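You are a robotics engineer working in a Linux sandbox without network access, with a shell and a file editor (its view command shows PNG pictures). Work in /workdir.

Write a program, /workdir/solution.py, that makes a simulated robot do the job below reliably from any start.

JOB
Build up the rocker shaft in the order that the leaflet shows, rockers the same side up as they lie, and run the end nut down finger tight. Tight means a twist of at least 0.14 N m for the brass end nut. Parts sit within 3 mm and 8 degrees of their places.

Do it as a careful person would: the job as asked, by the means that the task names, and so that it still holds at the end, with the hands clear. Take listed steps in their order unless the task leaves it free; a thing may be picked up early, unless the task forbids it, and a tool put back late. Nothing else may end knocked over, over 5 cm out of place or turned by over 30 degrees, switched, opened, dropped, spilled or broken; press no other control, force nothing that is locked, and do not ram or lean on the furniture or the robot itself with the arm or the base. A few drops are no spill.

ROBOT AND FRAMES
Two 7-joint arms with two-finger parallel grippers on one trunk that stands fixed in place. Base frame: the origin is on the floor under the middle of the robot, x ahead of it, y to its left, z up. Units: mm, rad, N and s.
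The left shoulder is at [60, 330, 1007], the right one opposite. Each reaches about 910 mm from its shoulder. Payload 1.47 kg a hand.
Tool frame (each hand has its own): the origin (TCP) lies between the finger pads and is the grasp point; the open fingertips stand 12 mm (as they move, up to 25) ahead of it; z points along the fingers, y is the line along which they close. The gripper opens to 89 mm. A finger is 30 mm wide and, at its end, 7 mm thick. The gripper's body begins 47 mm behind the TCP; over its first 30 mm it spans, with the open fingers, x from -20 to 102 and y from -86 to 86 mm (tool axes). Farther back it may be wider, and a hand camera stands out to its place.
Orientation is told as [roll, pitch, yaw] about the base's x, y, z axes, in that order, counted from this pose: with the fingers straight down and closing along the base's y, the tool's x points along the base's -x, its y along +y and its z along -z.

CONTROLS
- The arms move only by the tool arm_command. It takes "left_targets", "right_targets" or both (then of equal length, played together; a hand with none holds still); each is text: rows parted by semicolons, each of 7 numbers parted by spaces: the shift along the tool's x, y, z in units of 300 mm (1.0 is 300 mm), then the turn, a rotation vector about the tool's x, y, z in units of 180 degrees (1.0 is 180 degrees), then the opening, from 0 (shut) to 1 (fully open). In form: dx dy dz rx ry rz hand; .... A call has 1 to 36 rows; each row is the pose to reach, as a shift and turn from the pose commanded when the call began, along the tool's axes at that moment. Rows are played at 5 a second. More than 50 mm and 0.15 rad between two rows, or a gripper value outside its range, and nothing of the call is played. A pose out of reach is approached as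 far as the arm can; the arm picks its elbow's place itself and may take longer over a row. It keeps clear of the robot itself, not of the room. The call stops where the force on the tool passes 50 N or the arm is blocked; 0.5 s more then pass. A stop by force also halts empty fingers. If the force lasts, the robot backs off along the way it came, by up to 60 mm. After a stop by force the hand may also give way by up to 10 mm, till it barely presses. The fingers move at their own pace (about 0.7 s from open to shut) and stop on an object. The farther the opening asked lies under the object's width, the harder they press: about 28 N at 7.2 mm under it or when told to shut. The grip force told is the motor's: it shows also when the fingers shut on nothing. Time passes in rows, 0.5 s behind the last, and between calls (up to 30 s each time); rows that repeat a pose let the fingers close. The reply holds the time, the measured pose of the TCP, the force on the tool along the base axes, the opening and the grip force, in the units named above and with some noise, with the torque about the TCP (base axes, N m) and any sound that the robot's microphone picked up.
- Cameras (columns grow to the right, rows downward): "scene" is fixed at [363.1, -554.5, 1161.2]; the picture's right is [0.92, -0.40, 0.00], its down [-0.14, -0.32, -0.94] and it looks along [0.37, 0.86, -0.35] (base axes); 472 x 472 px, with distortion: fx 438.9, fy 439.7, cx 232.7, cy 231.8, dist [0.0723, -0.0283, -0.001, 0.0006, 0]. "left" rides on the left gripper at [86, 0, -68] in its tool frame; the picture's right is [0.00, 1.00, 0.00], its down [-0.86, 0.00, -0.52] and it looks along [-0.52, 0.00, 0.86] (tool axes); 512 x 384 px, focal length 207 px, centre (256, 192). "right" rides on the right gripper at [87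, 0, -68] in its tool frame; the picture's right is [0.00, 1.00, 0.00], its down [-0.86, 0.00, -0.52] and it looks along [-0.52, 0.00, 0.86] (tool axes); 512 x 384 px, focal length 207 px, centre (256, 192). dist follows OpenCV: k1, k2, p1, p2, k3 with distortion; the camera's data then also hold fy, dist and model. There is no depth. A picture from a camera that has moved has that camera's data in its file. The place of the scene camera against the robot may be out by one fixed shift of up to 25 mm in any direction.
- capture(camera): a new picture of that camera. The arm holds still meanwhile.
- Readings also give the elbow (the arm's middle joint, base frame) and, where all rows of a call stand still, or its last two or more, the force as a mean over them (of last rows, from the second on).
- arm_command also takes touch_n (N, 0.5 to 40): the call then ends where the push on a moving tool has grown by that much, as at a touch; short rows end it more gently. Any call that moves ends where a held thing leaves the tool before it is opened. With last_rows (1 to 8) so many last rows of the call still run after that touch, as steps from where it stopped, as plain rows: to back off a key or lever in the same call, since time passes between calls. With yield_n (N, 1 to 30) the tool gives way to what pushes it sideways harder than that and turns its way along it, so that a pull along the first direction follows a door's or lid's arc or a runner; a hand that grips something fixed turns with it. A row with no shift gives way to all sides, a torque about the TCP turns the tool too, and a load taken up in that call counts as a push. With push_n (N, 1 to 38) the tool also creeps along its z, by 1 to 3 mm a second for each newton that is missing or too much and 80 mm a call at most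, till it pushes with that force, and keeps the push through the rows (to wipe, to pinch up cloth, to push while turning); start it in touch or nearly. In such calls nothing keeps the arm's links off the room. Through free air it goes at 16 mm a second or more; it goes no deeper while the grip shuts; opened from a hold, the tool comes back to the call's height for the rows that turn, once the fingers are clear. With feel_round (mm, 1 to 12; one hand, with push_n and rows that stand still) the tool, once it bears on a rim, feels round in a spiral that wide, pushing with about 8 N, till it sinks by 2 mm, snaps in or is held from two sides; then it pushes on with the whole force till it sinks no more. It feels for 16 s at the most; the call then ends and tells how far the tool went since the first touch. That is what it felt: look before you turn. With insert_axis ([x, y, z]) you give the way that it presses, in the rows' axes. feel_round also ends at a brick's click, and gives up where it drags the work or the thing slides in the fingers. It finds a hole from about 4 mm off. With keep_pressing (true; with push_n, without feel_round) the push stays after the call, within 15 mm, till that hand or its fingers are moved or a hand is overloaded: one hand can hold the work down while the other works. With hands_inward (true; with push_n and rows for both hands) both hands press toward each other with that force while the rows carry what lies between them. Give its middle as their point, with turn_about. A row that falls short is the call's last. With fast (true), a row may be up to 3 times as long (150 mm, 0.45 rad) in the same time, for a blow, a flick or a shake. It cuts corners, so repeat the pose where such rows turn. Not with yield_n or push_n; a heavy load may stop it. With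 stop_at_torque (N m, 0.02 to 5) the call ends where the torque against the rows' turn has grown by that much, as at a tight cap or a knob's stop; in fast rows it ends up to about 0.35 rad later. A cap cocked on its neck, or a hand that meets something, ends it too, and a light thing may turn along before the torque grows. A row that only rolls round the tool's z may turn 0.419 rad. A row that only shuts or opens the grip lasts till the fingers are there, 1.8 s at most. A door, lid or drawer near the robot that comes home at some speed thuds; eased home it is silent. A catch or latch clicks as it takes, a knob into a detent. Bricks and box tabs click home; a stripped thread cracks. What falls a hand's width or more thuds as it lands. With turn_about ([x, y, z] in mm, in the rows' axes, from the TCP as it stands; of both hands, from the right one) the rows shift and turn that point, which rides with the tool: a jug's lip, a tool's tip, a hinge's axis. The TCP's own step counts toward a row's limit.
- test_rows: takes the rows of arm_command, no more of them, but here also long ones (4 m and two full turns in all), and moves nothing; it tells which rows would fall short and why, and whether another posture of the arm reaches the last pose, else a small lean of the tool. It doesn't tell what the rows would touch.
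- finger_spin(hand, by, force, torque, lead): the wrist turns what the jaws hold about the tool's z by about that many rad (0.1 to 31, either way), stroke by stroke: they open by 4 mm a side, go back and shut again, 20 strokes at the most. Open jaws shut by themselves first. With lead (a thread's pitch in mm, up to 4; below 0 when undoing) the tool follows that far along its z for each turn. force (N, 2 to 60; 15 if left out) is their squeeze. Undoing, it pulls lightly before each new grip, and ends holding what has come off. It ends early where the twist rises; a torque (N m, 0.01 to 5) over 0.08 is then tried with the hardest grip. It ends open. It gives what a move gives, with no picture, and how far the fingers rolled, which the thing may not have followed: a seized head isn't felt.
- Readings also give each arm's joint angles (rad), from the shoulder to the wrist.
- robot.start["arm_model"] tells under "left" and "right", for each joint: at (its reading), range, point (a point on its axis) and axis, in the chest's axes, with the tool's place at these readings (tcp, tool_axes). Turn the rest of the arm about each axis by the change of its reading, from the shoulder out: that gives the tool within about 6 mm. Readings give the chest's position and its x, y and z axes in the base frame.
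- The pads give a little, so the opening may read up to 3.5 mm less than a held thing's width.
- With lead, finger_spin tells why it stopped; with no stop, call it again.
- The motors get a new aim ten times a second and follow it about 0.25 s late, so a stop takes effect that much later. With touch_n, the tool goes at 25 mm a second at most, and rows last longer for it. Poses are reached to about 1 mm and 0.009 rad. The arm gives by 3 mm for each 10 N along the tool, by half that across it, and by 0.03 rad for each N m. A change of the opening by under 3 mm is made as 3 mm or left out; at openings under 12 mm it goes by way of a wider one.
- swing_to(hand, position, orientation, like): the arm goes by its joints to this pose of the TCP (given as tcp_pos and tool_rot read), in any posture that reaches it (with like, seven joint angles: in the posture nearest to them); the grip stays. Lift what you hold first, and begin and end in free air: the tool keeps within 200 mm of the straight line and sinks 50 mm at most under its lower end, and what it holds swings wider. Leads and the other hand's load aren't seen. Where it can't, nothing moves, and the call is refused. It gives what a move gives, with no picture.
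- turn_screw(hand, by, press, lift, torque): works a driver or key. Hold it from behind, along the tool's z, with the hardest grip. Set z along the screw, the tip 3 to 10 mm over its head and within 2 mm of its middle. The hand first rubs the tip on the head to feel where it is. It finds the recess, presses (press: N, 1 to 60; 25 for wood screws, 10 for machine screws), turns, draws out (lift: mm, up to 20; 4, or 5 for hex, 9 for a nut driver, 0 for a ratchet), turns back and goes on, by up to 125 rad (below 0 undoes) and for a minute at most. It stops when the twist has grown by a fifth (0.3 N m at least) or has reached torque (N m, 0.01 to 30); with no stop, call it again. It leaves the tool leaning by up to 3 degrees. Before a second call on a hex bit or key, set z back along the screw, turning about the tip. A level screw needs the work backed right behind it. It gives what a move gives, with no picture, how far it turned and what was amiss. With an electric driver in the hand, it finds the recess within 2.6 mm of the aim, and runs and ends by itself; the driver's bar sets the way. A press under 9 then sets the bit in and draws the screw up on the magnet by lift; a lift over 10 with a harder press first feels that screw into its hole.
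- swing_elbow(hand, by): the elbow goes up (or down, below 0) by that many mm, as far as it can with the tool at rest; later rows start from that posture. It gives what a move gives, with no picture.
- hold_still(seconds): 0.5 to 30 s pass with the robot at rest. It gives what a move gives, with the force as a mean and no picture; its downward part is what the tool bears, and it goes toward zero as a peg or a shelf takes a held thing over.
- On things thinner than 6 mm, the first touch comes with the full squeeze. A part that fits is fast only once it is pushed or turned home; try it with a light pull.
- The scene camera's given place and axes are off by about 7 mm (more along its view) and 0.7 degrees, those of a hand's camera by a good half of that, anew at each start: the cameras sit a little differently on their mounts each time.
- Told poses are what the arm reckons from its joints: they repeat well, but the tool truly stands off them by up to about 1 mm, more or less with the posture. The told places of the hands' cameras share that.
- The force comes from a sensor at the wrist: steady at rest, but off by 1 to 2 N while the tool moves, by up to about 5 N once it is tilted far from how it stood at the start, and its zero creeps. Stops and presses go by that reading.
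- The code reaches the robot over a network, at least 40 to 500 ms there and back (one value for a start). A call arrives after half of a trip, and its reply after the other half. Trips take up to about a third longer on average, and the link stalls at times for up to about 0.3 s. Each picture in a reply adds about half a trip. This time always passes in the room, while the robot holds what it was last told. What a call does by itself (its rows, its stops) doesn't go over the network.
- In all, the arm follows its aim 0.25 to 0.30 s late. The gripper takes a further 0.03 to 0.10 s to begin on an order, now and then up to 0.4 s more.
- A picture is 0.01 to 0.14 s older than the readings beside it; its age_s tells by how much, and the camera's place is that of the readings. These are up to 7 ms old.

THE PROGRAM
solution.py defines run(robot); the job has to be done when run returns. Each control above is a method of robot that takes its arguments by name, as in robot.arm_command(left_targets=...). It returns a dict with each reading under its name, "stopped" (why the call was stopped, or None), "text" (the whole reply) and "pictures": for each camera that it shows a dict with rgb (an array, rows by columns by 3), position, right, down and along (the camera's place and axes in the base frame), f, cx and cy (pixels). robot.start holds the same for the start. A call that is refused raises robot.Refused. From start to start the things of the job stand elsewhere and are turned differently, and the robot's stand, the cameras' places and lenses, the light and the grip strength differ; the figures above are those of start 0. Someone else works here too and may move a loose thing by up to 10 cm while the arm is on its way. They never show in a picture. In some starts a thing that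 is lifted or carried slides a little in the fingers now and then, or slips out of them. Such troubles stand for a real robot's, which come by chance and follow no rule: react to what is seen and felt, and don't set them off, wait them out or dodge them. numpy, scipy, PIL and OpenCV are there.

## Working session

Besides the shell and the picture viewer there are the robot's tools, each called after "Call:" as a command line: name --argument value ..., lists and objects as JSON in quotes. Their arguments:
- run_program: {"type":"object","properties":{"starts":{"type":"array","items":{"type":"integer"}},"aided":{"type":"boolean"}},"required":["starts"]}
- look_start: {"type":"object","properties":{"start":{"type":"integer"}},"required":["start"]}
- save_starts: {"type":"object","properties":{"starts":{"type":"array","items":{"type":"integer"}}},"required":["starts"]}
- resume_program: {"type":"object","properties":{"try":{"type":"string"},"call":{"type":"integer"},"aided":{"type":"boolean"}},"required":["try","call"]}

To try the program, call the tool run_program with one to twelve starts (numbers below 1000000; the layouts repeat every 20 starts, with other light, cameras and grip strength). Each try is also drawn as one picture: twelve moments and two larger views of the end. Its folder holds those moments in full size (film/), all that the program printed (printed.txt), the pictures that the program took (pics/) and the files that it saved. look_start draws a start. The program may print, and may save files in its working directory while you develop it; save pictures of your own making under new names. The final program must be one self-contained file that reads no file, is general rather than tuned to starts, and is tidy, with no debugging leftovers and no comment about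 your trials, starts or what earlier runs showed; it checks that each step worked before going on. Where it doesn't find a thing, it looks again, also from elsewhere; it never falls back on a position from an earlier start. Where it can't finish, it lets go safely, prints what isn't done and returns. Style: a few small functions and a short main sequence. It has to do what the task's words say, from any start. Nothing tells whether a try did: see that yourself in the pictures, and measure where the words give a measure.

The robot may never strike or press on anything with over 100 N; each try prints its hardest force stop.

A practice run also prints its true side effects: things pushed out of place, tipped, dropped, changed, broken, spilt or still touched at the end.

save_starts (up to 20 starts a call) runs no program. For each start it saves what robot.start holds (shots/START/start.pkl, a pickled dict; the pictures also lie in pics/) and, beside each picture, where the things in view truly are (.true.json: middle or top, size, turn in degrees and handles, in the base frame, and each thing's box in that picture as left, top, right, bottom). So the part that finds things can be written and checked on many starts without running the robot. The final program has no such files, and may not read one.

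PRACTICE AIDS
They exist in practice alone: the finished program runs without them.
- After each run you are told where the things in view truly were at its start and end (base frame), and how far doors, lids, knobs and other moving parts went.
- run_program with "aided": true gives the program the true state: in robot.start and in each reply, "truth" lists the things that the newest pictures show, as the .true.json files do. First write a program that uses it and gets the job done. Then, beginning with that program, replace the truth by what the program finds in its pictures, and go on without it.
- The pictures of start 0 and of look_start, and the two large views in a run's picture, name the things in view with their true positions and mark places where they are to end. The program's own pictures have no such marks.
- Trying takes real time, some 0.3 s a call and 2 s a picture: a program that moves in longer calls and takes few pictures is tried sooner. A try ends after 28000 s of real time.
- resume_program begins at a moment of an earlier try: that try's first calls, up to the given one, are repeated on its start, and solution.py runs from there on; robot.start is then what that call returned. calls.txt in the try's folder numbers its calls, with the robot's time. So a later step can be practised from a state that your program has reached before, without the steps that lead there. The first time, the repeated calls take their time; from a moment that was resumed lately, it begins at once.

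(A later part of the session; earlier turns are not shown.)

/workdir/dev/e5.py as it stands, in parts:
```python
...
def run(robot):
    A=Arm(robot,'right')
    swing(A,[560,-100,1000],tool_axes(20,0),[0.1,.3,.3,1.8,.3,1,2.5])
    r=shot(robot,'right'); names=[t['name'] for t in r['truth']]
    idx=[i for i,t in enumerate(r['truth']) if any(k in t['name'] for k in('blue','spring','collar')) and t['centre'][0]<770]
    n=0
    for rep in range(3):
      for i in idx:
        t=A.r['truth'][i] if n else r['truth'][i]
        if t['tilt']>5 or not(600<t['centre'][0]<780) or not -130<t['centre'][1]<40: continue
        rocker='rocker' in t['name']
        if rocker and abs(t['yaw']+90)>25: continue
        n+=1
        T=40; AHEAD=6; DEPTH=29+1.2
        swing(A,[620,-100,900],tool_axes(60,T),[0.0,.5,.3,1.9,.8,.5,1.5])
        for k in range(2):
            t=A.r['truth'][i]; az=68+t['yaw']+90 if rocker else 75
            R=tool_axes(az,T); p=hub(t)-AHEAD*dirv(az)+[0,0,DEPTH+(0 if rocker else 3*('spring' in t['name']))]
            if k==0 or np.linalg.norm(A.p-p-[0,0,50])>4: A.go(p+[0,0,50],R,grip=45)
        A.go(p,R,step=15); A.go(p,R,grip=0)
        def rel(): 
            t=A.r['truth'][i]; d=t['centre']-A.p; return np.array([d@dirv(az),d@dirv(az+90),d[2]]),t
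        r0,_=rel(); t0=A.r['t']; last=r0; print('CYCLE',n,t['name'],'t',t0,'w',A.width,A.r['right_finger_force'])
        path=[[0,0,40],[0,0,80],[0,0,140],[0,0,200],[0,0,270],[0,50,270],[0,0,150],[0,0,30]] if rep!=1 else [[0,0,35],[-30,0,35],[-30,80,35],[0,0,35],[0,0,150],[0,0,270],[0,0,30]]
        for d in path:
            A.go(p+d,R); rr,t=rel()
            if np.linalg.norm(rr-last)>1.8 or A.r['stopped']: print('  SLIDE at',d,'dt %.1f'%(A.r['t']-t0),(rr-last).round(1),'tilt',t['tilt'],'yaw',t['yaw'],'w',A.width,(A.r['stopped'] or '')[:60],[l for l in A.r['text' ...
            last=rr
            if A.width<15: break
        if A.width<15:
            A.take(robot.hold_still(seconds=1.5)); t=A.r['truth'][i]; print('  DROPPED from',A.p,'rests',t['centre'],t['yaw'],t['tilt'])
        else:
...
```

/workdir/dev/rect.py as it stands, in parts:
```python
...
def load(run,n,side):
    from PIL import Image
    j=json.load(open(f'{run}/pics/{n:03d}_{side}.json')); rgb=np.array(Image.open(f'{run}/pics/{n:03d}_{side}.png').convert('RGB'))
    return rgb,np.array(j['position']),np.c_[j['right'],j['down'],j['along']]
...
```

Call:
run_program --starts '[3,0,1,2,4,5]' --aided true

```text
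start 3: the program ran to its end; ended at 364 s after 255 calls; force stops 0; side effects: none; picture: runs/006_start3/film.png
truly, at the start (base frame, mm): black exhaust rocker middle [692.0, 405.0, 760.0], turned -82.0 degrees; alloy pedestal middle [700.0, 304.0, 762.0], turned -86.0 degrees; blue inlet rocker middle [767.0, -110.0, 760.0], turned -85.0 degrees; yellow spacer spring middle [620.0, -20.0, 767.0], turned -90.0 degrees; black exhaust rocker middle [621.0, 410.0, 760.0], turned -96.0 degrees; alloy pedestal middle [780.0, 311.0, 762.0], turned -95.0 degrees; blue inlet rocker middle [691.0, -105.0, 760.0], turned -98.0 degrees; yellow spacer spring middle [690.0, -20.0, 767.0], turned -90.0 degrees; black exhaust rocker middle [766.0, 410.0, 760.0], turned -94.0 degrees; alloy pedestal middle [620.0, 305.0, 762.0], turned -90.0 degrees; blue inlet rocker middle [622.0, -110.0, 760.0], turned -86.0 degrees; bronze thrust collar middle [765.0, -10.0, 757.0], turned -90.0 degrees; brass end nut middle [645.0, 45.0, 758.0], turned -90.0 degrees; rocker shaft stand middle [685.0, 160.0, 884.0], turned -90.0 degrees; rocker job board middle [735.0, 160.0, 752.0], turned -90.0 degrees
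truly, at the end (base frame, mm): black exhaust rocker middle [692.0, 405.0, 760.0], turned -82.0 degrees; alloy pedestal middle [700.0, 304.0, 762.0], turned -86.0 degrees; blue inlet rocker middle [767.0, -115.0, 760.0], turned -100.0 degrees; yellow spacer spring middle [621.0, -21.0, 767.0], turned -85.0 degrees; black exhaust rocker middle [621.0, 410.0, 760.0], turned -96.0 degrees; alloy pedestal middle [780.0, 311.0, 762.0], turned -95.0 degrees; blue inlet rocker middle [693.0, -107.0, 760.0], turned -97.0 degrees; yellow spacer spring middle [690.0, -21.0, 767.0], turned -81.0 degrees; black exhaust rocker middle [766.0, 410.0, 760.0], turned -94.0 degrees; alloy pedestal middle [620.0, 305.0, 762.0], turned -90.0 degrees; blue inlet rocker middle [628.0, -109.0, 760.0], turned -74.0 degrees; bronze thrust collar middle [765.0, -12.0, 757.0], turned -90.0 degrees; brass end nut middle [645.0, 45.0, 758.0], turned -90.0 degrees; rocker job board middle [735.0, 160.0, 752.0], turned -90.0 degrees; rocker shaft stand middle [685.0, 160.0, 884.0], turned -90.0 degrees; rocker shaft leaflet middle [1036.0, 61.0, 873.0], turned -84.0 degrees

start 0: the program ran to its end; ended at 419 s after 266 calls; force stops 0; side effects: none; picture: runs/006_start0/film.png
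truly, at the start (base frame, mm): black exhaust rocker middle [692.0, 406.0, 760.0], turned -82.0 degrees; alloy pedestal middle [700.0, 304.0, 762.0], turned -86.0 degrees; blue inlet rocker middle [767.0, -109.0, 760.0], turned -85.0 degrees; yellow spacer spring middle [620.0, -20.0, 767.0], turned -90.0 degrees; black exhaust rocker middle [621.0, 410.0, 760.0], turned -96.0 degrees; alloy pedestal middle [780.0, 311.0, 762.0], turned -95.0 degrees; blue inlet rocker middle [691.0, -105.0, 760.0], turned -98.0 degrees; yellow spacer spring middle [690.0, -20.0, 767.0], turned -90.0 degrees; black exhaust rocker middle [766.0, 410.0, 760.0], turned -94.0 degrees; alloy pedestal middle [620.0, 305.0, 762.0], turned -90.0 degrees; blue inlet rocker middle [622.0, -109.0, 760.0], turned -86.0 degrees; bronze thrust collar middle [765.0, -10.0, 757.0], turned -90.0 degrees; brass end nut middle [645.0, 45.0, 758.0], turned -90.0 degrees; rocker shaft stand middle [685.0, 160.0, 884.0], turned -90.0 degrees
truly, at the end (base frame, mm): black exhaust rocker middle [692.0, 406.0, 760.0], turned -82.0 degrees; alloy pedestal middle [700.0, 304.0, 762.0], turned -86.0 degrees; blue inlet rocker middle [769.0, -109.0, 760.0], turned -84.0 degrees; yellow spacer spring middle [617.0, -21.0, 767.0], turned -90.0 degrees; black exhaust rocker middle [621.0, 410.0, 760.0], turned -96.0 degrees; alloy pedestal middle [780.0, 311.0, 762.0], turned -95.0 degrees; blue inlet rocker middle [692.0, -104.0, 760.0], turned -99.0 degrees; yellow spacer spring middle [687.0, -18.0, 767.0], turned -90.0 degrees; black exhaust rocker middle [766.0, 410.0, 760.0], turned -94.0 degrees; alloy pedestal middle [620.0, 305.0, 762.0], turned -90.0 degrees; blue inlet rocker middle [623.0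, -108.0, 760.0], turned -84.0 degrees; bronze thrust collar middle [764.0, -8.0, 757.0], turned -89.0 degrees; brass end nut middle [645.0, 45.0, 758.0], turned -90.0 degrees; rocker job board middle [735.0, 160.0, 752.0], turned -90.0 degrees; rocker shaft stand middle [685.0, 160.0, 884.0], turned -90.0 degrees; rocker shaft leaflet middle [1047.0, 138.0, 873.0], turned -87.0 degrees

start 1: the program ran to its end; ended at 418 s after 266 calls; force stops 0; side effects: none; picture: runs/006_start1/film.png
truly, at the start (base frame, mm): black exhaust rocker middle [692.0, 405.0, 760.0], turned -82.0 degrees; alloy pedestal middle [700.0, 304.0, 762.0], turned -86.0 degrees; blue inlet rocker middle [767.0, -110.0, 760.0], turned -85.0 degrees; yellow spacer spring middle [620.0, -20.0, 767.0], turned -90.0 degrees; black exhaust rocker middle [621.0, 410.0, 760.0], turned -96.0 degrees; alloy pedestal middle [780.0, 311.0, 762.0], turned -95.0 degrees; blue inlet rocker middle [691.0, -105.0, 760.0], turned -98.0 degrees; yellow spacer spring middle [690.0, -20.0, 767.0], turned -90.0 degrees; black exhaust rocker middle [766.0, 410.0, 760.0], turned -94.0 degrees; alloy pedestal middle [620.0, 305.0, 762.0], turned -90.0 degrees; blue inlet rocker middle [622.0, -110.0, 760.0], turned -86.0 degrees; bronze thrust collar middle [765.0, -10.0, 757.0], turned -90.0 degrees; brass end nut middle [645.0, 45.0, 758.0], turned -90.0 degrees; rocker shaft stand middle [685.0, 160.0, 884.0], turned -90.0 degrees; rocker job board middle [735.0, 160.0, 752.0], turned -90.0 degrees
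truly, at the end (base frame, mm): black exhaust rocker middle [692.0, 405.0, 760.0], turned -82.0 degrees; alloy pedestal middle [700.0, 304.0, 762.0], turned -86.0 degrees; blue inlet rocker middle [771.0, -111.0, 760.0], turned -85.0 degrees; yellow spacer spring middle [620.0, -19.0, 767.0], turned -90.0 degrees; black exhaust rocker middle [621.0, 410.0, 760.0], turned -96.0 degrees; alloy pedestal middle [780.0, 311.0, 762.0], turned -95.0 degrees; blue inlet rocker middle [692.0, -105.0, 760.0], turned -97.0 degrees; yellow spacer spring middle [690.0, -21.0, 767.0], turned -90.0 degrees; black exhaust rocker middle [766.0, 410.0, 760.0], turned -94.0 degrees; alloy pedestal middle [620.0, 305.0, 762.0], turned -90.0 degrees; blue inlet rocker middle [623.0, -110.0, 760.0], turned -86.0 degrees; bronze thrust collar middle [765.0, -11.0, 757.0], turned -90.0 degrees; brass end nut middle [645.0, 45.0, 758.0], turned -90.0 degrees; rocker job board middle [735.0, 160.0, 752.0], turned -90.0 degrees; rocker shaft stand middle [685.0, 160.0, 884.0], turned -90.0 degrees; rocker shaft leaflet middle [1061.0, 212.0, 873.0], turned -99.0 degrees

start 2: the program ran to its end; ended at 399 s after 266 calls; force stops 0; side effects: none; picture: runs/006_start2/film.png
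truly, at the start (base frame, mm): black exhaust rocker middle [692.0, 406.0, 760.0], turned -82.0 degrees; alloy pedestal middle [700.0, 304.0, 762.0], turned -86.0 degrees; blue inlet rocker middle [767.0, -109.0, 760.0], turned -85.0 degrees; yellow spacer spring middle [620.0, -20.0, 767.0], turned -90.0 degrees; black exhaust rocker middle [621.0, 410.0, 760.0], turned -96.0 degrees; alloy pedestal middle [780.0, 311.0, 762.0], turned -95.0 degrees; blue inlet rocker middle [691.0, -105.0, 760.0], turned -98.0 degrees; yellow spacer spring middle [690.0, -20.0, 767.0], turned -90.0 degrees; black exhaust rocker middle [766.0, 410.0, 760.0], turned -94.0 degrees; alloy pedestal middle [620.0, 305.0, 762.0], turned -90.0 degrees; blue inlet rocker middle [622.0, -109.0, 760.0], turned -86.0 degrees; bronze thrust collar middle [765.0, -10.0, 757.0], turned -90.0 degrees; brass end nut middle [645.0, 45.0, 758.0], turned -90.0 degrees; rocker shaft stand middle [685.0, 160.0, 884.0], turned -90.0 degrees
truly, at the end (base frame, mm): black exhaust rocker middle [692.0, 406.0, 760.0], turned -82.0 degrees; alloy pedestal middle [700.0, 304.0, 762.0], turned -86.0 degrees; blue inlet rocker middle [772.0, -110.0, 760.0], turned -87.0 degrees; yellow spacer spring middle [622.0, -22.0, 767.0], turned -92.0 degrees; black exhaust rocker middle [621.0, 410.0, 760.0], turned -96.0 degrees; alloy pedestal middle [780.0, 311.0, 762.0], turned -95.0 degrees; blue inlet rocker middle [695.0, -108.0, 760.0], turned -106.0 degrees; yellow spacer spring middle [694.0, -21.0, 767.0], turned -90.0 degrees; black exhaust rocker middle [766.0, 410.0, 760.0], turned -94.0 degrees; alloy pedestal middle [620.0, 305.0, 762.0], turned -90.0 degrees; blue inlet rocker middle [628.0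, -112.0, 760.0], turned -90.0 degrees; bronze thrust collar middle [768.0, -11.0, 757.0], turned -91.0 degrees; brass end nut middle [645.0, 45.0, 758.0], turned -90.0 degrees; rocker job board middle [735.0, 160.0, 752.0], turned -90.0 degrees; rocker shaft stand middle [685.0, 160.0, 884.0], turned -90.0 degrees; rocker shaft leaflet middle [1052.0, 145.0, 873.0], turned -79.0 degrees

start 4: the program ran to its end; ended at 377 s after 259 calls; force stops 0; side effects: none; picture: runs/006_start4/film.png
truly, at the start (base frame, mm): black exhaust rocker middle [692.0, 405.0, 760.0], turned -82.0 degrees; alloy pedestal middle [700.0, 304.0, 762.0], turned -86.0 degrees; blue inlet rocker middle [767.0, -110.0, 760.0], turned -85.0 degrees; yellow spacer spring middle [620.0, -20.0, 767.0], turned -90.0 degrees; black exhaust rocker middle [621.0, 410.0, 760.0], turned -96.0 degrees; alloy pedestal middle [780.0, 311.0, 762.0], turned -95.0 degrees; blue inlet rocker middle [691.0, -105.0, 760.0], turned -98.0 degrees; yellow spacer spring middle [690.0, -20.0, 767.0], turned -90.0 degrees; black exhaust rocker middle [766.0, 410.0, 760.0], turned -94.0 degrees; alloy pedestal middle [620.0, 305.0, 762.0], turned -90.0 degrees; blue inlet rocker middle [622.0, -110.0, 760.0], turned -86.0 degrees; bronze thrust collar middle [765.0, -10.0, 757.0], turned -90.0 degrees; brass end nut middle [645.0, 45.0, 758.0], turned -90.0 degrees; rocker shaft stand middle [685.0, 160.0, 884.0], turned -90.0 degrees; rocker job board middle [735.0, 160.0, 752.0], turned -90.0 degrees
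truly, at the end (base frame, mm): black exhaust rocker middle [692.0, 405.0, 760.0], turned -82.0 degrees; alloy pedestal middle [700.0, 304.0, 762.0], turned -86.0 degrees; blue inlet rocker middle [767.0, -110.0, 760.0], turned -87.0 degrees; yellow spacer spring middle [620.0, -19.0, 767.0], turned -89.0 degrees; black exhaust rocker middle [621.0, 410.0, 760.0], turned -96.0 degrees; alloy pedestal middle [780.0, 311.0, 762.0], turned -95.0 degrees; blue inlet rocker middle [692.0, -106.0, 760.0], turned -97.0 degrees; yellow spacer spring middle [688.0, -21.0, 767.0], turned -90.0 degrees; black exhaust rocker middle [766.0, 410.0, 760.0], turned -94.0 degrees; alloy pedestal middle [620.0, 305.0, 762.0], turned -90.0 degrees; blue inlet rocker middle [643.0, -68.0, 760.0], turned -93.0 degrees; bronze thrust collar middle [764.0, -9.0, 757.0], turned -89.0 degrees; brass end nut middle [645.0, 45.0, 758.0], turned -90.0 degrees; rocker job board middle [735.0, 160.0, 752.0], turned -90.0 degrees; rocker shaft stand middle [685.0, 160.0, 884.0], turned -90.0 degrees; rocker shaft leaflet middle [1059.0, 44.0, 873.0], turned -84.0 degrees

start 5: the program ran to its end; ended at 378 s after 266 calls; force stops 0; side effects: none; picture: runs/006_start5/film.png
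truly, at the start (base frame, mm): black exhaust rocker middle [692.0, 406.0, 760.0], turned -82.0 degrees; alloy pedestal middle [700.0, 304.0, 762.0], turned -86.0 degrees; blue inlet rocker middle [767.0, -109.0, 760.0], turned -85.0 degrees; yellow spacer spring middle [620.0, -20.0, 767.0], turned -90.0 degrees; black exhaust rocker middle [621.0, 410.0, 760.0], turned -96.0 degrees; alloy pedestal middle [780.0, 311.0, 762.0], turned -95.0 degrees; blue inlet rocker middle [691.0, -105.0, 760.0], turned -98.0 degrees; yellow spacer spring middle [690.0, -20.0, 767.0], turned -90.0 degrees; black exhaust rocker middle [766.0, 410.0, 760.0], turned -94.0 degrees; alloy pedestal middle [620.0, 305.0, 762.0], turned -90.0 degrees; blue inlet rocker middle [622.0, -109.0, 760.0], turned -86.0 degrees; bronze thrust collar middle [765.0, -10.0, 757.0], turned -90.0 degrees; brass end nut middle [645.0, 45.0, 758.0], turned -90.0 degrees
truly, at the end (base frame, mm): black exhaust rocker middle [692.0, 406.0, 760.0], turned -82.0 degrees; alloy pedestal middle [700.0, 304.0, 762.0], turned -86.0 degrees; blue inlet rocker middle [767.0, -111.0, 760.0], turned -83.0 degrees; yellow spacer spring middle [620.0, -20.0, 767.0], turned -90.0 degrees; black exhaust rocker middle [621.0, 410.0, 760.0], turned -96.0 degrees; alloy pedestal middle [780.0, 311.0, 762.0], turned -95.0 degrees; blue inlet rocker middle [692.0, -105.0, 760.0], turned -99.0 degrees; yellow spacer spring middle [689.0, -20.0, 767.0], turned -89.0 degrees; black exhaust rocker middle [766.0, 410.0, 760.0], turned -94.0 degrees; alloy pedestal middle [620.0, 305.0, 762.0], turned -90.0 degrees; blue inlet rocker middle [623.0, -107.0, 760.0], turned -86.0 degrees; bronze thrust collar middle [762.0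, -10.0, 757.0], turned -89.0 degrees; brass end nut middle [645.0, 45.0, 758.0], turned -90.0 degrees; rocker shaft stand middle [685.0, 160.0, 884.0], turned -90.0 degrees; rocker job board middle [735.0, 160.0, 752.0], turned -90.0 degrees; rocker shaft leaflet middle [1015.0, 151.0, 873.0], turned -92.0 degrees
```

```bash
cd /workdir; for d in runs/006*; do echo $d; grep -E "CYCLE|SLIDE|DROPPED|Error" $d/printed.txt | cut -c1-190 | awk '/CYCLE/{c=$0;n++;next}{if(c)print c;c="";print}END{print n,"cycles"}'; done
```

```text
runs/006_start0
18 cycles
runs/006_start1
18 cycles
runs/006_start2
18 cycles
runs/006_start3
CYCLE 5 blue inlet rocker t 88.6 w 27.6 22.0
  SLIDE at [0, 0, 140] dt 3.0 [   1.4   -3.1 -139.9] tilt 0 yaw -75.0 w 0.0 stopped in row 2 (right hand): the held thing left the tool; ['heard: thud']
  DROPPED from [ 619.1 -110.4  921.9] rests [626.0, -108.0, 760.0] -75.0 0
CYCLE 13 blue inlet rocker t 247.9 w 27.6 21.4
  SLIDE at [0, 0, 40] dt 1.0 [  1.8   4.1 -30.8] tilt 20 yaw -84.0 w 27.6  []
  SLIDE at [0, 0, 80] dt 1.8 [ -9.   -3.1 -20.2] tilt 0 yaw -100.0 w 0.0 stopped in row 1 (right hand): the held thing left the tool; []
  DROPPED from [ 766.9 -109.6  832.5] rests [767.0, -115.0, 760.0] -100.0 0
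18 cycles
runs/006_start4
CYCLE 5 blue inlet rocker t 92.6 w 0.0 21.7
  SLIDE at [0, 0, 40] dt 1.0 [ -2.2  -3.9 -38.4] tilt 0 yaw -109.0 w 0.0  []
  DROPPED from [ 617.7 -108.7  819.7] rests [639.0, -66.0, 760.0] -109.0 0
18 cycles
runs/006_start5
18 cycles
```

```bash
cd /workdir; sed -i "s/for rep in range(3):/for rep in range(7):/; s/if rocker and abs(t\['yaw'\]+90)>25: continue/if rocker and abs(t['yaw']+90)>35: continue/; s/(0 if rocker else 3\*('spring' in t\['name'\]))/0/; s/if rep!=1 else/if rep%2==0 else/" dev/e5.py; cat dev/lib0.py dev/e5.py > solution.py
```

```text
(no output)
```

Call:
run_program --starts '[3,12,23,32]' --aided true

```text
start 3: the program ran to its end; ended at 889 s after 614 calls; force stops 0; side effects: none; picture: runs/007_start3/film.png
truly, at the start (base frame, mm): black exhaust rocker middle [692.0, 405.0, 760.0], turned -82.0 degrees; alloy pedestal middle [700.0, 304.0, 762.0], turned -86.0 degrees; blue inlet rocker middle [767.0, -110.0, 760.0], turned -85.0 degrees; yellow spacer spring middle [620.0, -20.0, 767.0], turned -90.0 degrees; black exhaust rocker middle [621.0, 410.0, 760.0], turned -96.0 degrees; alloy pedestal middle [780.0, 311.0, 762.0], turned -95.0 degrees; blue inlet rocker middle [691.0, -105.0, 760.0], turned -98.0 degrees; yellow spacer spring middle [690.0, -20.0, 767.0], turned -90.0 degrees; black exhaust rocker middle [766.0, 410.0, 760.0], turned -94.0 degrees; alloy pedestal middle [620.0, 305.0, 762.0], turned -90.0 degrees; blue inlet rocker middle [622.0, -110.0, 760.0], turned -86.0 degrees; bronze thrust collar middle [765.0, -10.0, 757.0], turned -90.0 degrees; brass end nut middle [645.0, 45.0, 758.0], turned -90.0 degrees; rocker shaft stand middle [685.0, 160.0,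 884.0], turned -90.0 degrees; rocker job board middle [735.0, 160.0, 752.0], turned -90.0 degrees
truly, at the end (base frame, mm): black exhaust rocker middle [692.0, 405.0, 760.0], turned -82.0 degrees; alloy pedestal middle [700.0, 304.0, 762.0], turned -86.0 degrees; blue inlet rocker middle [775.0, -111.0, 760.0], turned -85.0 degrees; yellow spacer spring middle [622.0, -21.0, 767.0], turned -81.0 degrees; black exhaust rocker middle [621.0, 410.0, 760.0], turned -96.0 degrees; alloy pedestal middle [780.0, 311.0, 762.0], turned -95.0 degrees; blue inlet rocker middle [700.0, -109.0, 760.0], turned -96.0 degrees; yellow spacer spring middle [693.0, -23.0, 767.0], turned -80.0 degrees; black exhaust rocker middle [766.0, 410.0, 760.0], turned -94.0 degrees; alloy pedestal middle [620.0, 305.0, 762.0], turned -90.0 degrees; blue inlet rocker middle [628.0, -112.0, 760.0], turned -86.0 degrees; bronze thrust collar middle [766.0, -11.0, 757.0], turned -76.0 degrees; brass end nut middle [645.0, 45.0, 758.0], turned -90.0 degrees; rocker job board middle [735.0, 160.0, 752.0], turned -90.0 degrees; rocker shaft stand middle [685.0, 160.0, 884.0], turned -90.0 degrees; rocker shaft leaflet middle [1036.0, 61.0, 873.0], turned -84.0 degrees

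start 12: the program ran to its end; ended at 728 s after 501 calls; force stops 0; side effects: none; picture: runs/007_start12/film.png
truly, at the start (base frame, mm): black exhaust rocker middle [692.0, 406.0, 760.0], turned -82.0 degrees; alloy pedestal middle [700.0, 304.0, 762.0], turned -86.0 degrees; blue inlet rocker middle [767.0, -109.0, 760.0], turned -85.0 degrees; yellow spacer spring middle [620.0, -20.0, 767.0], turned -90.0 degrees; black exhaust rocker middle [621.0, 410.0, 760.0], turned -96.0 degrees; alloy pedestal middle [780.0, 311.0, 762.0], turned -95.0 degrees; blue inlet rocker middle [691.0, -105.0, 760.0], turned -98.0 degrees; yellow spacer spring middle [690.0, -20.0, 767.0], turned -90.0 degrees; black exhaust rocker middle [766.0, 410.0, 760.0], turned -94.0 degrees; alloy pedestal middle [620.0, 305.0, 762.0], turned -90.0 degrees; blue inlet rocker middle [622.0, -109.0, 760.0], turned -86.0 degrees; bronze thrust collar middle [765.0, -10.0, 757.0], turned -90.0 degrees; brass end nut middle [645.0, 45.0, 758.0], turned -90.0 degrees; rocker shaft stand middle [685.0, 160.0, 884.0], turned -90.0 degrees; rocker job board middle [735.0, 160.0, 752.0], turned -90.0 degrees
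truly, at the end (base frame, mm): black exhaust rocker middle [692.0, 406.0, 760.0], turned -82.0 degrees; alloy pedestal middle [700.0, 304.0, 762.0], turned -86.0 degrees; blue inlet rocker middle [773.0, -109.0, 760.0], turned -76.0 degrees; yellow spacer spring middle [621.0, -23.0, 767.0], turned -104.0 degrees; black exhaust rocker middle [621.0, 410.0, 760.0], turned -96.0 degrees; alloy pedestal middle [780.0, 311.0, 762.0], turned -95.0 degrees; blue inlet rocker middle [708.0, -112.0, 760.0], turned -60.0 degrees; yellow spacer spring middle [692.0, -22.0, 767.0], turned -76.0 degrees; black exhaust rocker middle [766.0, 410.0, 760.0], turned -94.0 degrees; alloy pedestal middle [620.0, 305.0, 762.0], turned -90.0 degrees; blue inlet rocker middle [640.0, -106.0, 760.0], turned -44.0 degrees; bronze thrust collar middle [857.0, -52.0, 757.0], turned -109.0 degrees; brass end nut middle [645.0, 45.0, 758.0], turned -90.0 degrees; rocker shaft stand middle [685.0, 160.0, 884.0], turned -90.0 degrees; rocker job board middle [735.0, 160.0, 752.0], turned -90.0 degrees; piston leaflet middle [864.0, -200.0, 523.0], turned -90.0 degrees

start 23: the program ran to its end; ended at 954 s after 614 calls; force stops 0; side effects: none; picture: runs/007_start23/film.png
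truly, at the start (base frame, mm): black exhaust rocker middle [692.0, 405.0, 760.0], turned -82.0 degrees; alloy pedestal middle [700.0, 304.0, 762.0], turned -86.0 degrees; blue inlet rocker middle [767.0, -110.0, 760.0], turned -85.0 degrees; yellow spacer spring middle [620.0, -20.0, 767.0], turned -90.0 degrees; black exhaust rocker middle [621.0, 410.0, 760.0], turned -96.0 degrees; alloy pedestal middle [780.0, 311.0, 762.0], turned -95.0 degrees; blue inlet rocker middle [691.0, -105.0, 760.0], turned -98.0 degrees; yellow spacer spring middle [690.0, -20.0, 767.0], turned -90.0 degrees; black exhaust rocker middle [766.0, 410.0, 760.0], turned -94.0 degrees; alloy pedestal middle [620.0, 305.0, 762.0], turned -90.0 degrees; blue inlet rocker middle [622.0, -110.0, 760.0], turned -86.0 degrees; bronze thrust collar middle [765.0, -10.0, 757.0], turned -90.0 degrees; brass end nut middle [645.0, 45.0, 758.0], turned -90.0 degrees; rocker shaft stand middle [685.0, 160.0, 884.0], turned -90.0 degrees
truly, at the end (base frame, mm): black exhaust rocker middle [692.0, 405.0, 760.0], turned -82.0 degrees; alloy pedestal middle [700.0, 304.0, 762.0], turned -86.0 degrees; blue inlet rocker middle [773.0, -110.0, 760.0], turned -86.0 degrees; yellow spacer spring middle [623.0, -26.0, 767.0], turned -92.0 degrees; black exhaust rocker middle [621.0, 410.0, 760.0], turned -96.0 degrees; alloy pedestal middle [780.0, 311.0, 762.0], turned -95.0 degrees; blue inlet rocker middle [704.0, -111.0, 760.0], turned -98.0 degrees; yellow spacer spring middle [694.0, -23.0, 767.0], turned -90.0 degrees; black exhaust rocker middle [766.0, 410.0, 760.0], turned -94.0 degrees; alloy pedestal middle [620.0, 305.0, 762.0], turned -90.0 degrees; blue inlet rocker middle [660.0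, -119.0, 760.0], turned -80.0 degrees; bronze thrust collar middle [767.0, -11.0, 757.0], turned -91.0 degrees; brass end nut middle [645.0, 45.0, 758.0], turned -90.0 degrees; rocker job board middle [735.0, 160.0, 752.0], turned -90.0 degrees; rocker shaft stand middle [685.0, 160.0, 884.0], turned -90.0 degrees; rocker shaft leaflet middle [1036.0, 61.0, 873.0], turned -84.0 degrees

start 32: the program ran to its end; ended at 853 s after 614 calls; force stops 0; side effects: none; picture: runs/007_start32/film.png
truly, at the start (base frame, mm): black exhaust rocker middle [692.0, 405.0, 760.0], turned -82.0 degrees; alloy pedestal middle [700.0, 304.0, 762.0], turned -86.0 degrees; blue inlet rocker middle [767.0, -110.0, 760.0], turned -85.0 degrees; yellow spacer spring middle [620.0, -20.0, 767.0], turned -90.0 degrees; black exhaust rocker middle [621.0, 410.0, 760.0], turned -96.0 degrees; alloy pedestal middle [780.0, 311.0, 762.0], turned -95.0 degrees; blue inlet rocker middle [691.0, -105.0, 760.0], turned -98.0 degrees; yellow spacer spring middle [690.0, -20.0, 767.0], turned -90.0 degrees; black exhaust rocker middle [766.0, 410.0, 760.0], turned -94.0 degrees; alloy pedestal middle [620.0, 305.0, 762.0], turned -90.0 degrees; blue inlet rocker middle [622.0, -110.0, 760.0], turned -86.0 degrees; bronze thrust collar middle [765.0, -10.0, 757.0], turned -90.0 degrees; brass end nut middle [645.0, 45.0, 758.0], turned -90.0 degrees
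truly, at the end (base frame, mm): black exhaust rocker middle [692.0, 405.0, 760.0], turned -82.0 degrees; alloy pedestal middle [700.0, 304.0, 762.0], turned -86.0 degrees; blue inlet rocker middle [769.0, -110.0, 760.0], turned -88.0 degrees; yellow spacer spring middle [617.0, -20.0, 767.0], turned -91.0 degrees; black exhaust rocker middle [621.0, 410.0, 760.0], turned -96.0 degrees; alloy pedestal middle [780.0, 311.0, 762.0], turned -95.0 degrees; blue inlet rocker middle [692.0, -107.0, 760.0], turned -97.0 degrees; yellow spacer spring middle [691.0, -20.0, 767.0], turned -92.0 degrees; black exhaust rocker middle [766.0, 410.0, 760.0], turned -94.0 degrees; alloy pedestal middle [620.0, 305.0, 762.0], turned -90.0 degrees; blue inlet rocker middle [625.0, -108.0, 760.0], turned -88.0 degrees; bronze thrust collar middle [764.0, -9.0, 757.0], turned -91.0 degrees; brass end nut middle [645.0, 45.0, 758.0], turned -90.0 degrees; rocker job board middle [735.0, 160.0, 752.0], turned -90.0 degrees; rocker shaft stand middle [685.0, 160.0, 884.0], turned -90.0 degrees; rocker shaft leaflet middle [1053.0, 260.0, 873.0], turned -91.0 degrees
```

```bash
cd /workdir; for d in runs/007*; do echo $d; grep -E "CYCLE|SLIDE|DROPPED|Error" $d/printed.txt | cut -c1-190 | awk '/CYCLE/{c=$0;n++;next}{if(c)print c;c="";print}END{print n,"cycles"}'; done
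```

```text
runs/007_start12
CYCLE 11 blue inlet rocker t 224.0 w 27.2 27.4
  SLIDE at [0, 0, 35] dt 1.2 [  3.6  -0.8 -35.8] tilt 0 yaw -79.0 w 0.0 stopped in row 1 (right hand): the held thing left the tool; []
  DROPPED from [ 620.4 -109.7  817.5] rests [625.0, -106.0, 760.0] -79.0 0
CYCLE 20 blue inlet rocker t 395.9 w 27.2 27.4
  SLIDE at [0, 0, 270] dt 8.3 [  -0.9  -14.  -269.9] tilt 0 yaw -62.0 w 0.0 stopped in row 4 (right hand): the held thing left the tool; ['heard: thud']
  DROPPED from [ 689.  -107.2 1052.3] rests [704.0, -114.0, 760.0] -62.0 0
CYCLE 22 blue inlet rocker t 434.1 w 27.2 27.7
  SLIDE at [0, 0, 270] dt 9.1 [   1.4   -3.8 -242. ] tilt 0 yaw -62.0 w 0.0 stopped in row 4 (right hand): the held thing left the tool; ['heard: thud']
  DROPPED from [ 625.5 -108.5 1023.7] rests [633.0, -107.0, 760.0] -62.0 0
CYCLE 27 blue inlet rocker t 539.2 w 27.2 27.6
  SLIDE at [0, 0, 270] dt 6.9 [  -0.    -5.9 -269.1] tilt 0 yaw -44.0 w 0.0 stopped in row 2 (right hand): the held thing left the tool; ['heard: thud']
  DROPPED from [ 630.8 -108.7 1052. ] rests [640.0, -106.0, 760.0] -44.0 0
CYCLE 29 yellow spacer spring t 579.4 w 25.2 27.1
  SLIDE at [0, 0, 270] dt 8.4 [-2.3  0.3  2.6] tilt 0 yaw -104.0 w 24.8  []
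CYCLE 31 yellow spacer spring t 624.8 w 25.2 27.8
  SLIDE at [0, 0, 270] dt 8.9 [-1.6  0.4  1.3] tilt 1 yaw -76.0 w 24.8  []
35 cycles
runs/007_start23
42 cycles
runs/007_start3
CYCLE 6 bronze thrust collar t 111.2 w 32.0 21.6
  SLIDE at [0, 0, 30] dt 9.4 [ -1.7   1.6 -67.8] tilt 0 yaw -86.0 w 0.0 stopped in row 3 (right hand): the held thing left the tool; ['heard: thud']
  DROPPED from [764.  -15.9 850.5] rests [764.0, -11.0, 757.0] -86.0 0
42 cycles
runs/007_start32
42 cycles
```

```bash
cd /workdir; mkdir -p src; cat > src/a_head.py <<'EOF'
"""Builds up the rocker shaft and runs its end nut down finger tight.

Each part is found with a hand camera, taken by its hub with the hand leaning so far that
the shaft passes behind the gripper, threaded on by feel and carried down to its seat.
Lengths are in mm, headings in degrees about the base's z axis.
"""
from dataclasses import dataclass, replace
from itertools import product

import cv2
import numpy as np
from scipy.ndimage import gaussian_filter, map_coordinates
from scipy.optimize import least_squares, minimize
from scipy.spatial.transform import Rotation

# The leaflet's order, from the foot of the shaft up. The nut comes last.
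GROUP = ["black rocker", "pedestal", "blue rocker"]
ORDER = GROUP + ["spring"] + GROUP + ["spring"] + GROUP + ["collar"]

PLATE_TOP, FIRST_SEAT, SHOULDER, SHAFT_TOP = 12.0, 26.0, 252.0, 264.0  # over the board
BOARD_SIZE, BOARD_THICKNESS = (300.0, 660.0), 12.0
THREAD_PITCH, NUT_TORQUE = 1.75, 0.2
LEAN = 40.0  # of the hand, from the vertical, while it carries a part down the shaft
UP = np.array([0.0, 0.0, 1.0])
FINGERS_DOWN = np.diag([-1.0, 1.0, -1.0])


class Trouble(Exception):
    """A step did not work out."""


def spin(heading):
    return Rotation.from_euler("z", heading, degrees=True).as_matrix()


def toward(heading):
    return spin(heading)[:, 0]


def wrap(angle, period=360.0):
    return (angle + period / 2) % period - period / 2


def tool_axes(heading, lean):
    """The fingers point down and, by `lean`, toward `heading`; the camera trails."""
    return Rotation.from_euler("yz", [-lean, heading], degrees=True).as_matrix() @ FINGERS_DOWN


# ---------------------------------------------------------------- the things

def prism(outline, low, high):
    return np.array([[(x, y, z) for x, y in outline] for z in (low, high)], float)


def block(x0, x1, y0, y1, low, high):
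    return prism([(x0, y0), (x1, y0), (x1, y1), (x0, y1)], low, high)


def disc(radius, low, high, x=0.0, y=0.0, corners=24):
    angles = np.arange(corners) * 2 * np.pi / corners
    return prism(np.c_[x + radius * np.cos(angles), y + radius * np.sin(angles)], low, high)


@dataclass(frozen=True)
class Kind:
    """A kind of thing, about its bore, lying as it is to sit when the stand's label faces -x."""
    height: float
    bore: float
    solids: tuple  # convex prisms
    grips: tuple = ()  # heading of the hand, point (x, y) between the fingers, width
    period: float = 360.0  # the turn after which it looks the same; 0 for round things


def hub_grips(width, headings):
    return tuple((heading, (0.0, 0.0), width) for heading in headings)


ROCKER = Kind(16.0, 19.2, (
    disc(14, 0, 16),
    prism([(8.5, -11), (-7.5, -12), (2, -35), (7, -35)], 3, 13),
    prism([(7.5, 11), (6, 18), (-5, 18), (-7, 11)], 3, 13),
    block(-5.5, 6.5, 17.5, 28, 3, 13),
    block(-12, 14.5, 20.5, 25.5, 6, 10),
    disc(4.3, 3, 13, -1.5, -33.5, 8),
), hub_grips(28, (-68, 68, -90, 90, -112, 112)) + ((0, (0, -5), 67), (180, (0, -5), 67)))
KINDS = {
    "black rocker": ROCKER,
    "blue rocker": ROCKER,
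    "pedestal": Kind(20.0, 19.2, (
        disc(15, 0, 20),
        prism([(-9, 11.5), (-26, 14.5), (-26, -14.5), (-9, -11.5)], 0, 20),
        block(-33, -26, -27, 27, 0, 20),
    ), ((-90, (-9, 0), 48), (90, (-9, 0), 48)) + hub_grips(30, (0, 180, 155, -155))),
    "spring": Kind(30.0, 19.5, (disc(12.5, 0, 30),), hub_grips(25, range(-180, 180, 15)), 0),
    "collar": Kind(10.0, 19.2, (disc(15.5, 0, 10),), hub_grips(31, range(-180, 180, 15)), 0),
    "nut": Kind(12.0, 12.0, (disc(15, 0, 12, corners=6),), hub_grips(26, range(-180, 180, 60)), 60),
    "stand": Kind(SHAFT_TOP, 0.0, (
        block(-70, 70, -70, 70, 0, PLATE_TOP), disc(18, 0, FIRST_SEAT), disc(9, 0, SHAFT_TOP))),
    "board": Kind(0.0, 0.0, (
        block(-150, 150, -330, 330, -BOARD_THICKNESS, 0),
        block(-130, 130, 312, 326, 0, 12), block(-130, 130, -326, -312, 0, 12))),
}


@dataclass(frozen=True, eq=False)
class Thing:
    name: str
    pos: np.ndarray  # the middle of the bore at the thing's underside
    heading: float = 0.0
    score: float = 1.0  # how well it matched the picture

    @property
    def kind(self):
        return KINDS[self.name]

    def at(self, *local):
        return self.pos + spin(self.heading) @ local

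    def solids(self):
        turn = spin(self.heading).T
        return [self.pos + solid @ turn for solid in self.kind.solids]

    def distance(self, other):
        return np.linalg.norm((self.pos - other.pos)[:2])


EOF
cat > src/b_arm.py <<'EOF'
# ---------------------------------------------------------------- the arms

class Chain:
    """An arm's kinematics, from the model that the robot gives."""
    REST_PULL = np.array([0.0, 0.0, 1.0, 0.0, 0.5, 0.0, 0.15])  # elbow up, wrist mid-range

    def __init__(self, start, side):
        model, chest = start["arm_model"][side], np.array(start["chest position"])
        self.at = np.array(model["at"])
        self.low, self.high = np.array(model["range"]).T
        self.points = np.array(model["point"]) + chest
        self.axes = np.array(model["axis"])
        self.tcp = np.array(model["tcp"]) + chest
        self.tool = Rotation.from_matrix(np.transpose(model["tool_axes"])).as_matrix()

    def forward(self, joints):
        """The TCP, the tool's axes, and each joint's point and axis."""
        turns = Rotation.from_rotvec(self.axes * (joints - self.at)[:, None]).as_matrix()
        turn, shift, points, axes = np.eye(3), np.zeros(3), [], []
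        for point, axis, own in zip(self.points, self.axes, turns):
            points.append(turn @ point + shift)
            axes.append(turn @ axis)
            shift, turn = shift + turn @ (point - own @ point), turn @ own
        return turn @ self.tcp + shift, turn @ self.tool, np.array(points), np.array(axes)

    def solve(self, pos, tool, joints):
        """Joint angles for a pose, continued from `joints`; None where it is out of reach."""
        for step in range(60):
            at, now, points, axes = self.forward(joints)
            error = np.r_[(pos - at) / 300, Rotation.from_matrix(tool @ now.T).as_rotvec()]
            if step > 25 and np.linalg.norm(error) < 0.002:
                return joints
            jacobian = np.r_[np.cross(axes, at - points).T / 300, axes.T]
            inverse = jacobian.T @ np.linalg.inv(jacobian @ jacobian.T + 3e-4 * np.eye(6))
            change = inverse @ error
            if step < 22:
                change -= 0.4 * (np.eye(7) - inverse @ jacobian) @ (self.REST_PULL * joints)
            change *= 0.35 / max(0.35, np.abs(change).max())
            joints = np.clip(joints + change, self.low + 0.12, self.high - 0.12)
        return None

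    def postures(self, pos, tool):
        """The ways to hold a pose, the wrist rolled one way or the other, the easier first."""
        bearing = np.arctan2(*(pos - self.points[0])[1::-1]) * self.axes[0, 2]
        seeds = [np.array([bearing, 0.6, 0, 1.7, 0.5 * way, 0.7, 1.8 * way]) for way in (1, -1)]
        found = [self.solve(pos, tool, seed) for seed in seeds]
        found = [joints for joints in found if joints is not None and abs(joints[2]) < 1.0]
        return sorted(found, key=lambda joints: self.REST_PULL @ joints ** 2)


class Hand:
    """One arm with its gripper and camera."""
    FULL_OPENING = 89.0

    def __init__(self, robot, side):
        self.robot, self.side = robot, side
        self.outward = 1 if side == "left" else -1
        self.chain = Chain(robot.start, side)
        self.read(robot.start)
        self.asked = self.width
        self.mount = None

    def read(self, reply):
        side = self.side
        self.pos = np.array(reply[f"{side}_tcp_pos"])
        self.axes = Rotation.from_euler("xyz", reply[f"{side}_tool_rot"]).as_matrix() @ FINGERS_DOWN
        self.joints = np.array(reply[f"{side}_joint angles"])
        self.force = np.array(reply[f"{side}_wrist_force"])
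        self.width = reply[f"{side}_width"]
        self.stopped = reply["stopped"]
        return reply

    def move(self, pos, axes=None, step=30.0, **options):
        """Goes straight to a pose; tells whether it got there."""
        axes = self.axes if axes is None else axes
        shift = self.axes.T @ (pos - self.pos)
        turn = Rotation.from_matrix(self.axes.T @ axes).as_rotvec()
        count = int(min(36, max(np.linalg.norm(shift) / step, np.linalg.norm(turn) / 0.12) + 1))
        opening = min(1.0, self.asked / self.FULL_OPENING)
        rows = [[*shift * share / 300, *turn * share / np.pi, opening]
                for share in np.arange(1, count + 1) / count]
        text = "; ".join(" ".join(f"{value:.5f}" for value in row) for row in rows)
        self.read(self.robot.arm_command(**{f"{self.side}_targets": text}, **options))
        return not self.stopped and np.linalg.norm(self.pos - pos) < 4

    def open(self, width):
        self.asked = width
        self.move(self.pos)

    def swing(self, joints):
        """Goes by the joints to a posture; tells whether it got there."""
        pos, axes = self.chain.forward(joints)[:2]
        angles = Rotation.from_matrix(axes @ FINGERS_DOWN).as_euler("xyz")
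        try:
            self.read(self.robot.swing_to(hand=self.side, position=pos.tolist(),
                                          orientation=angles.tolist(), like=joints.tolist()))
        except self.robot.Refused:
            return False
        return np.linalg.norm(self.pos - pos) < 10

    def feel_down(self, radius):
        """Feels round, pressing straight down, till the held part sinks."""
        self.move(self.pos, push_n=4, feel_round=radius, insert_axis=(-self.axes[2]).tolist())

    def holds(self, width):
        return abs(self.width - width + 0.5) < 2.5


def fingertip(width):
    """How far the fingertips stand ahead of the TCP at an opening."""
    return np.interp(width, [29, 45, 54, 67, 89], [25.2, 23.8, 22.2, 19.9, 11.7])


def hand_points(width):
    """Points on the outside of the gripper and its camera, in the tool frame."""
    def box(xs, ys, zs, gap):
        ticks = [np.linspace(a, b, int(abs(b - a) / gap) + 2) for a, b in (xs, ys, zs)]
        return np.array(list(product(*ticks)))

    half, tip = width / 2, fingertip(width)
    points = np.vstack([
        box((-15, 15), (half, half + 7), (tip - 42, tip), 4),  # finger
        box((-7, 7), (half + 7, half + 12), (tip - 50, tip - 9), 7),  # its rib
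        box((-8, 8), (half, 56 + width / 3), (-65, -30), 12),  # knuckle
        box((-20, 20), (0, 48), (-80, -47), 16), box((-38, 38), (0, 50), (-150, -80), 16),  # body
        box((-54, -38), (0, 15), (-120, -80), 16), box((-45, 45), (0, 45), (-290, -150), 24),
        box((76, 95), (0, 14), (-90, -63), 6), box((95, 108), (0, 14), (-95, -78), 7),  # camera
    ])
    return np.vstack([points, points * [1, -1, 1]])


EOF
cat > src/d_plan.py <<'EOF'
# ---------------------------------------------------------------- planning

class Relief:
    """How high things stand over each spot of the bench, with a margin round them."""
    SPAN = 700

    def __init__(self, board, things, margin=2):
        self.corner = board.pos[:2] - self.SPAN
        self.floor = board.pos[2] - BOARD_THICKNESS
        leaflet = board.pos + block(190, 600, -600, 600, 0, 270) @ spin(board.heading).T
        solids = [leaflet] + [solid for thing in [board, *things] for solid in thing.solids()]
        tops = np.full((2 * self.SPAN, 2 * self.SPAN), self.floor, np.float32)
        for solid in sorted(solids, key=lambda solid: solid[1, 0, 2]):
            cells = np.round(solid[1, :, :2] - self.corner).astype(np.int32)
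            cv2.fillConvexPoly(tops, cells, float(solid[1, 0, 2]))
        round_kernel = cv2.getStructuringElement(cv2.MORPH_ELLIPSE, (2 * margin + 1,) * 2)
        self.tops = cv2.dilate(tops, round_kernel)

    def clearance(self, points):
        """How far the points stay above everything, at the least."""
        cells = np.clip(np.round(points[:, :2] - self.corner), 0, 2 * self.SPAN - 1).astype(int)
        return (points[:, 2] - self.tops[cells[:, 1], cells[:, 0]]).min()


def arm_points(hand, joints, width):
    """Points on the outside of the hand and the forearm in a posture."""
    pos, axes, points, _ = hand.chain.forward(joints)
    spine = np.vstack([np.linspace(points[3], points[4], 25), np.linspace(points[4], points[6], 8)])
    ring = disc(55, -50, 0, corners=20)[0] * [[[1, 1, 0.4]], [[0.6, 0.6, 1]]]
    forearm = (spine[:, None] + ring.reshape(-1, 3)).reshape(-1, 3)
    return np.vstack([pos + hand_points(width) @ axes.T, forearm])


@dataclass(frozen=True)
class Grip:
    """How a hand holds a part."""
    hand: Hand
    heading: float  # of the hand, less that of the part
    point: tuple
    width: float
    lean: float

    @property
    def opening(self):
        return self.width + 14

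    def pose(self, part):
        """The TCP and the tool's axes, the fingers ending just over the part's underside."""
        heading, lean = part.heading + self.heading, np.radians(self.lean)
        over = fingertip(self.width) * np.cos(lean) + 15 * np.sin(lean) + 1.5
        ahead = 7.0 * self.lean / LEAN
        pos = part.at(*self.point, over) - ahead * toward(heading)
        return pos, tool_axes(heading, self.lean)

    def fits(self, part, relief):
        """Whether the hand can come down round the part without touching anything."""
        pos, axes = self.pose(part)
        return all(relief.clearance(pos + hand_points(width) @ axes.T) > 0.5
                   for width in (self.opening, self.width))

    def postures(self, part, relief):
        """The arm's postures for taking the part, or setting it down, where it is."""
        if not self.fits(part, relief):
            return []
        return [joints for joints in self.hand.chain.postures(*self.pose(part))
                if relief.clearance(arm_points(self.hand, joints, self.width)) > -1]


def grips(hand, part, leans):
    return [Grip(hand, *grip, lean) for lean in leans for grip in part.kind.grips]


def travel(hand, goal, relief):
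    """Swings the arm to a posture, by a detour nearer the robot where something is in the way."""
    def clear(a, b):
        return all(relief.clearance(arm_points(hand, joints, hand.width)) > 12
                   for joints in np.linspace(a, b, 30))

    def drawn_back(joints, by):
        pos, axes = hand.chain.forward(joints)[:2]
        return hand.chain.solve(np.array([pos[0] - by, pos[1], relief.floor + 340]), axes, joints)

    routes = [[goal]]
    for by in (60, 200):
        first, last = drawn_back(hand.joints, by), drawn_back(goal, by)
        routes += [[first, goal], [last, goal], [first, last, goal]]
    for route in routes:
        if any(joints is None for joints in route):
            continue
        if all(map(clear, [hand.joints] + route, route)) and all(map(hand.swing, route)):
            return
    raise Trouble(f"the {hand.side} arm found no free way")


EOF
cat > /tmp/t.py <<'EOF'
import pickle,time
exec(open('src/a_head.py').read()+open('src/b_arm.py').read()+open('src/d_plan.py').read())
np.set_printoptions(precision=2,suppress=True,linewidth=200)
class R: start=pickle.load(open('shots/0/start.pkl','rb'))
H={s:Hand(R,s) for s in('left','right')}
for side,poses in [('left',[(x,y,z,az,40) for (x,y,z) in [(621,410,781),(766,410,781),(620,305,781),(780,311,781),(685,160,810),(685,160,1060)] for az in (0,-68,-90)]+[(685,160,1052,az,0) for az in (-60,-120,180)]+[(660,400,1000,-90,5)]),('right',[(x,y,z,az,40) for (x,y,z) in [(622,-109,781),(767,-109,781),(765,-10,781),(685,160,830),(685,160,1060)] for az in (0,45,68)]+[(660,-80,1000,90,5)])]:
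    for x,y,z,az,t in poses:
        t0=time.time(); P=H[side].chain.postures(np.array([x,y,z]),tool_axes(az,t))
        print(side,x,y,z,az,*P,'%.0f ms'%(1e3*(time.time()-t0)))
print(hand_points(40).shape)
EOF
python3 /tmp/t.py
```

```text
left 621 410 781 0 [-0.63  0.58  0.52  2.36  0.23 -0.44  2.62] [-0.09  0.55 -0.22  2.32 -0.6  -0.48 -2.74] 8 ms
left 621 410 781 -68 [-0.54  0.63  0.21  1.85  0.81  0.85  0.98] 12 ms
left 621 410 781 -90 [-0.49  0.77  0.16  1.57  0.59  1.16  0.87] 12 ms
left 766 410 781 0 [-0.21  0.82  0.2   1.72  0.67 -0.11  2.33] [-0.34  0.84  0.15  1.72 -0.7  -0.11 -2.7 ] 8 ms
left 766 410 781 -68 [-0.42  1.08  0.22  1.07  0.6   1.04  1.32] 12 ms
left 766 410 781 -90 17 ms
left 620 305 781 0 [ 0.38  0.55 -0.4   2.38 -0.3  -0.48 -2.71] [-0.15  0.54  0.31  2.37  0.42 -0.49  2.75] 8 ms
left 620 305 781 -68 [-0.35  0.56  0.23  1.98  0.96  0.7   1.  ] 12 ms
left 620 305 781 -90 [-0.33  0.68  0.18  1.74  0.7   1.    0.92] 12 ms
left 780 311 781 0 [-0.02  0.84 -0.05  1.68 -0.67 -0.09 -2.48] [ 0.14  0.84 -0.03  1.68  0.68 -0.09  2.57] 8 ms
left 780 311 781 -68 [-0.28  1.04  0.23  1.16  0.63  0.9   1.39] 12 ms
left 780 311 781 -90 17 ms
left 685 160 810 0 [ 0.72  0.65 -0.56  2.01 -0.65 -0.15 -2.1 ] [ 0.77  0.68 -0.38  1.99  0.8  -0.14  2.85] 8 ms
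left 685 160 810 -68 [-0.09  0.66  0.27  1.75  0.89  0.58  1.33] 12 ms
left 685 160 810 -90 [-0.08  0.79  0.21  1.49  0.7   0.95  1.19] 12 ms
left 685 160 1060 0 [ 0.28  0.15  0.01  1.87 -0.42  0.48 -2.54] 12 ms
left 685 160 1060 -68 [0.02 0.33 0.08 1.54 0.7  1.03 1.75] 14 ms
left 685 160 1060 -90 [-0.05  0.56  0.12  1.17  0.64  1.41  1.52] 12 ms
left 685 160 1052 -60 [ 0.29  0.76 -0.07  0.69  0.05  1.69  2.34] 12 ms
left 685 160 1052 -120 [ 0.28  0.76 -0.04  0.69  0.03  1.69  1.3 ] 12 ms
left 685 160 1052 180 [ 0.27  0.76 -0.01  0.69  0.01  1.69  0.26] [ 0.27  0.76 -0.01  0.69  0.01  1.69  0.26] 8 ms
left 660 400 1000 -90 [-0.13  0.47 -0.03  1.31  0.1   1.37  1.4 ] 12 ms
right 622 -109 781 0 [ 0.56  0.69  0.1   1.95  1.35 -0.46  2.29] [ 0.45  0.56 -0.12  1.97 -1.8   0.18 -1.03] 8 ms
right 622 -109 781 45 [0.25 0.56 0.17 1.97 1.74 0.18 1.04] [ 0.26  0.71 -0.2   1.91 -1.43 -0.53 -2.21] 8 ms
right 622 -109 781 68 [-0.01  0.6   0.33  1.96  1.13  0.42  1.16] 12 ms
right 767 -109 781 0 [ 0.48  0.9  -0.26  1.55 -0.66  0.07 -2.11] [ 0.88  1.06 -0.62  1.51  0.94  0.13  2.93] 10 ms
right 767 -109 781 45 [0.06 0.91 0.31 1.5  0.71 0.21 1.88] 12 ms
right 767 -109 781 68 [0.02 1.   0.26 1.28 0.68 0.63 1.57] 12 ms
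right 765 -10 781 0 [ 0.59  1.   -0.22  1.33 -0.62  0.25 -2.05] 12 ms
right 765 -10 781 45 [0.29 1.   0.2  1.35 0.61 0.2  2.13] 12 ms
right 765 -10 781 68 [0.19 1.08 0.25 1.14 0.62 0.58 1.74] 12 ms
right 685 160 830 0 [ 0.86  1.04 -0.2   1.08 -0.58  0.59 -1.93] 12 ms
right 685 160 830 45 [ 0.71  0.95 -0.04  1.31  0.47  0.2   2.63] [ 0.35  1.01  0.4   1.3  -0.59  0.22 -2.93] 9 ms
right 685 160 830 68 [0.51 1.   0.18 1.18 0.57 0.45 2.06] 12 ms
right 685 160 1060 0 [ 0.82  0.93 -0.12  0.64 -0.43  1.09 -2.26] 12 ms
right 685 160 1060 45 [ 0.7   0.69 -0.09  1.09  0.23  0.67  2.88] 12 ms
right 685 160 1060 68 [0.54 0.81 0.07 0.87 0.41 0.92 2.37] 12 ms
right 660 -80 1000 90 [ 0.39  0.64 -0.05  1.06  0.11  1.41  1.91] 12 ms
(2018, 3)
```

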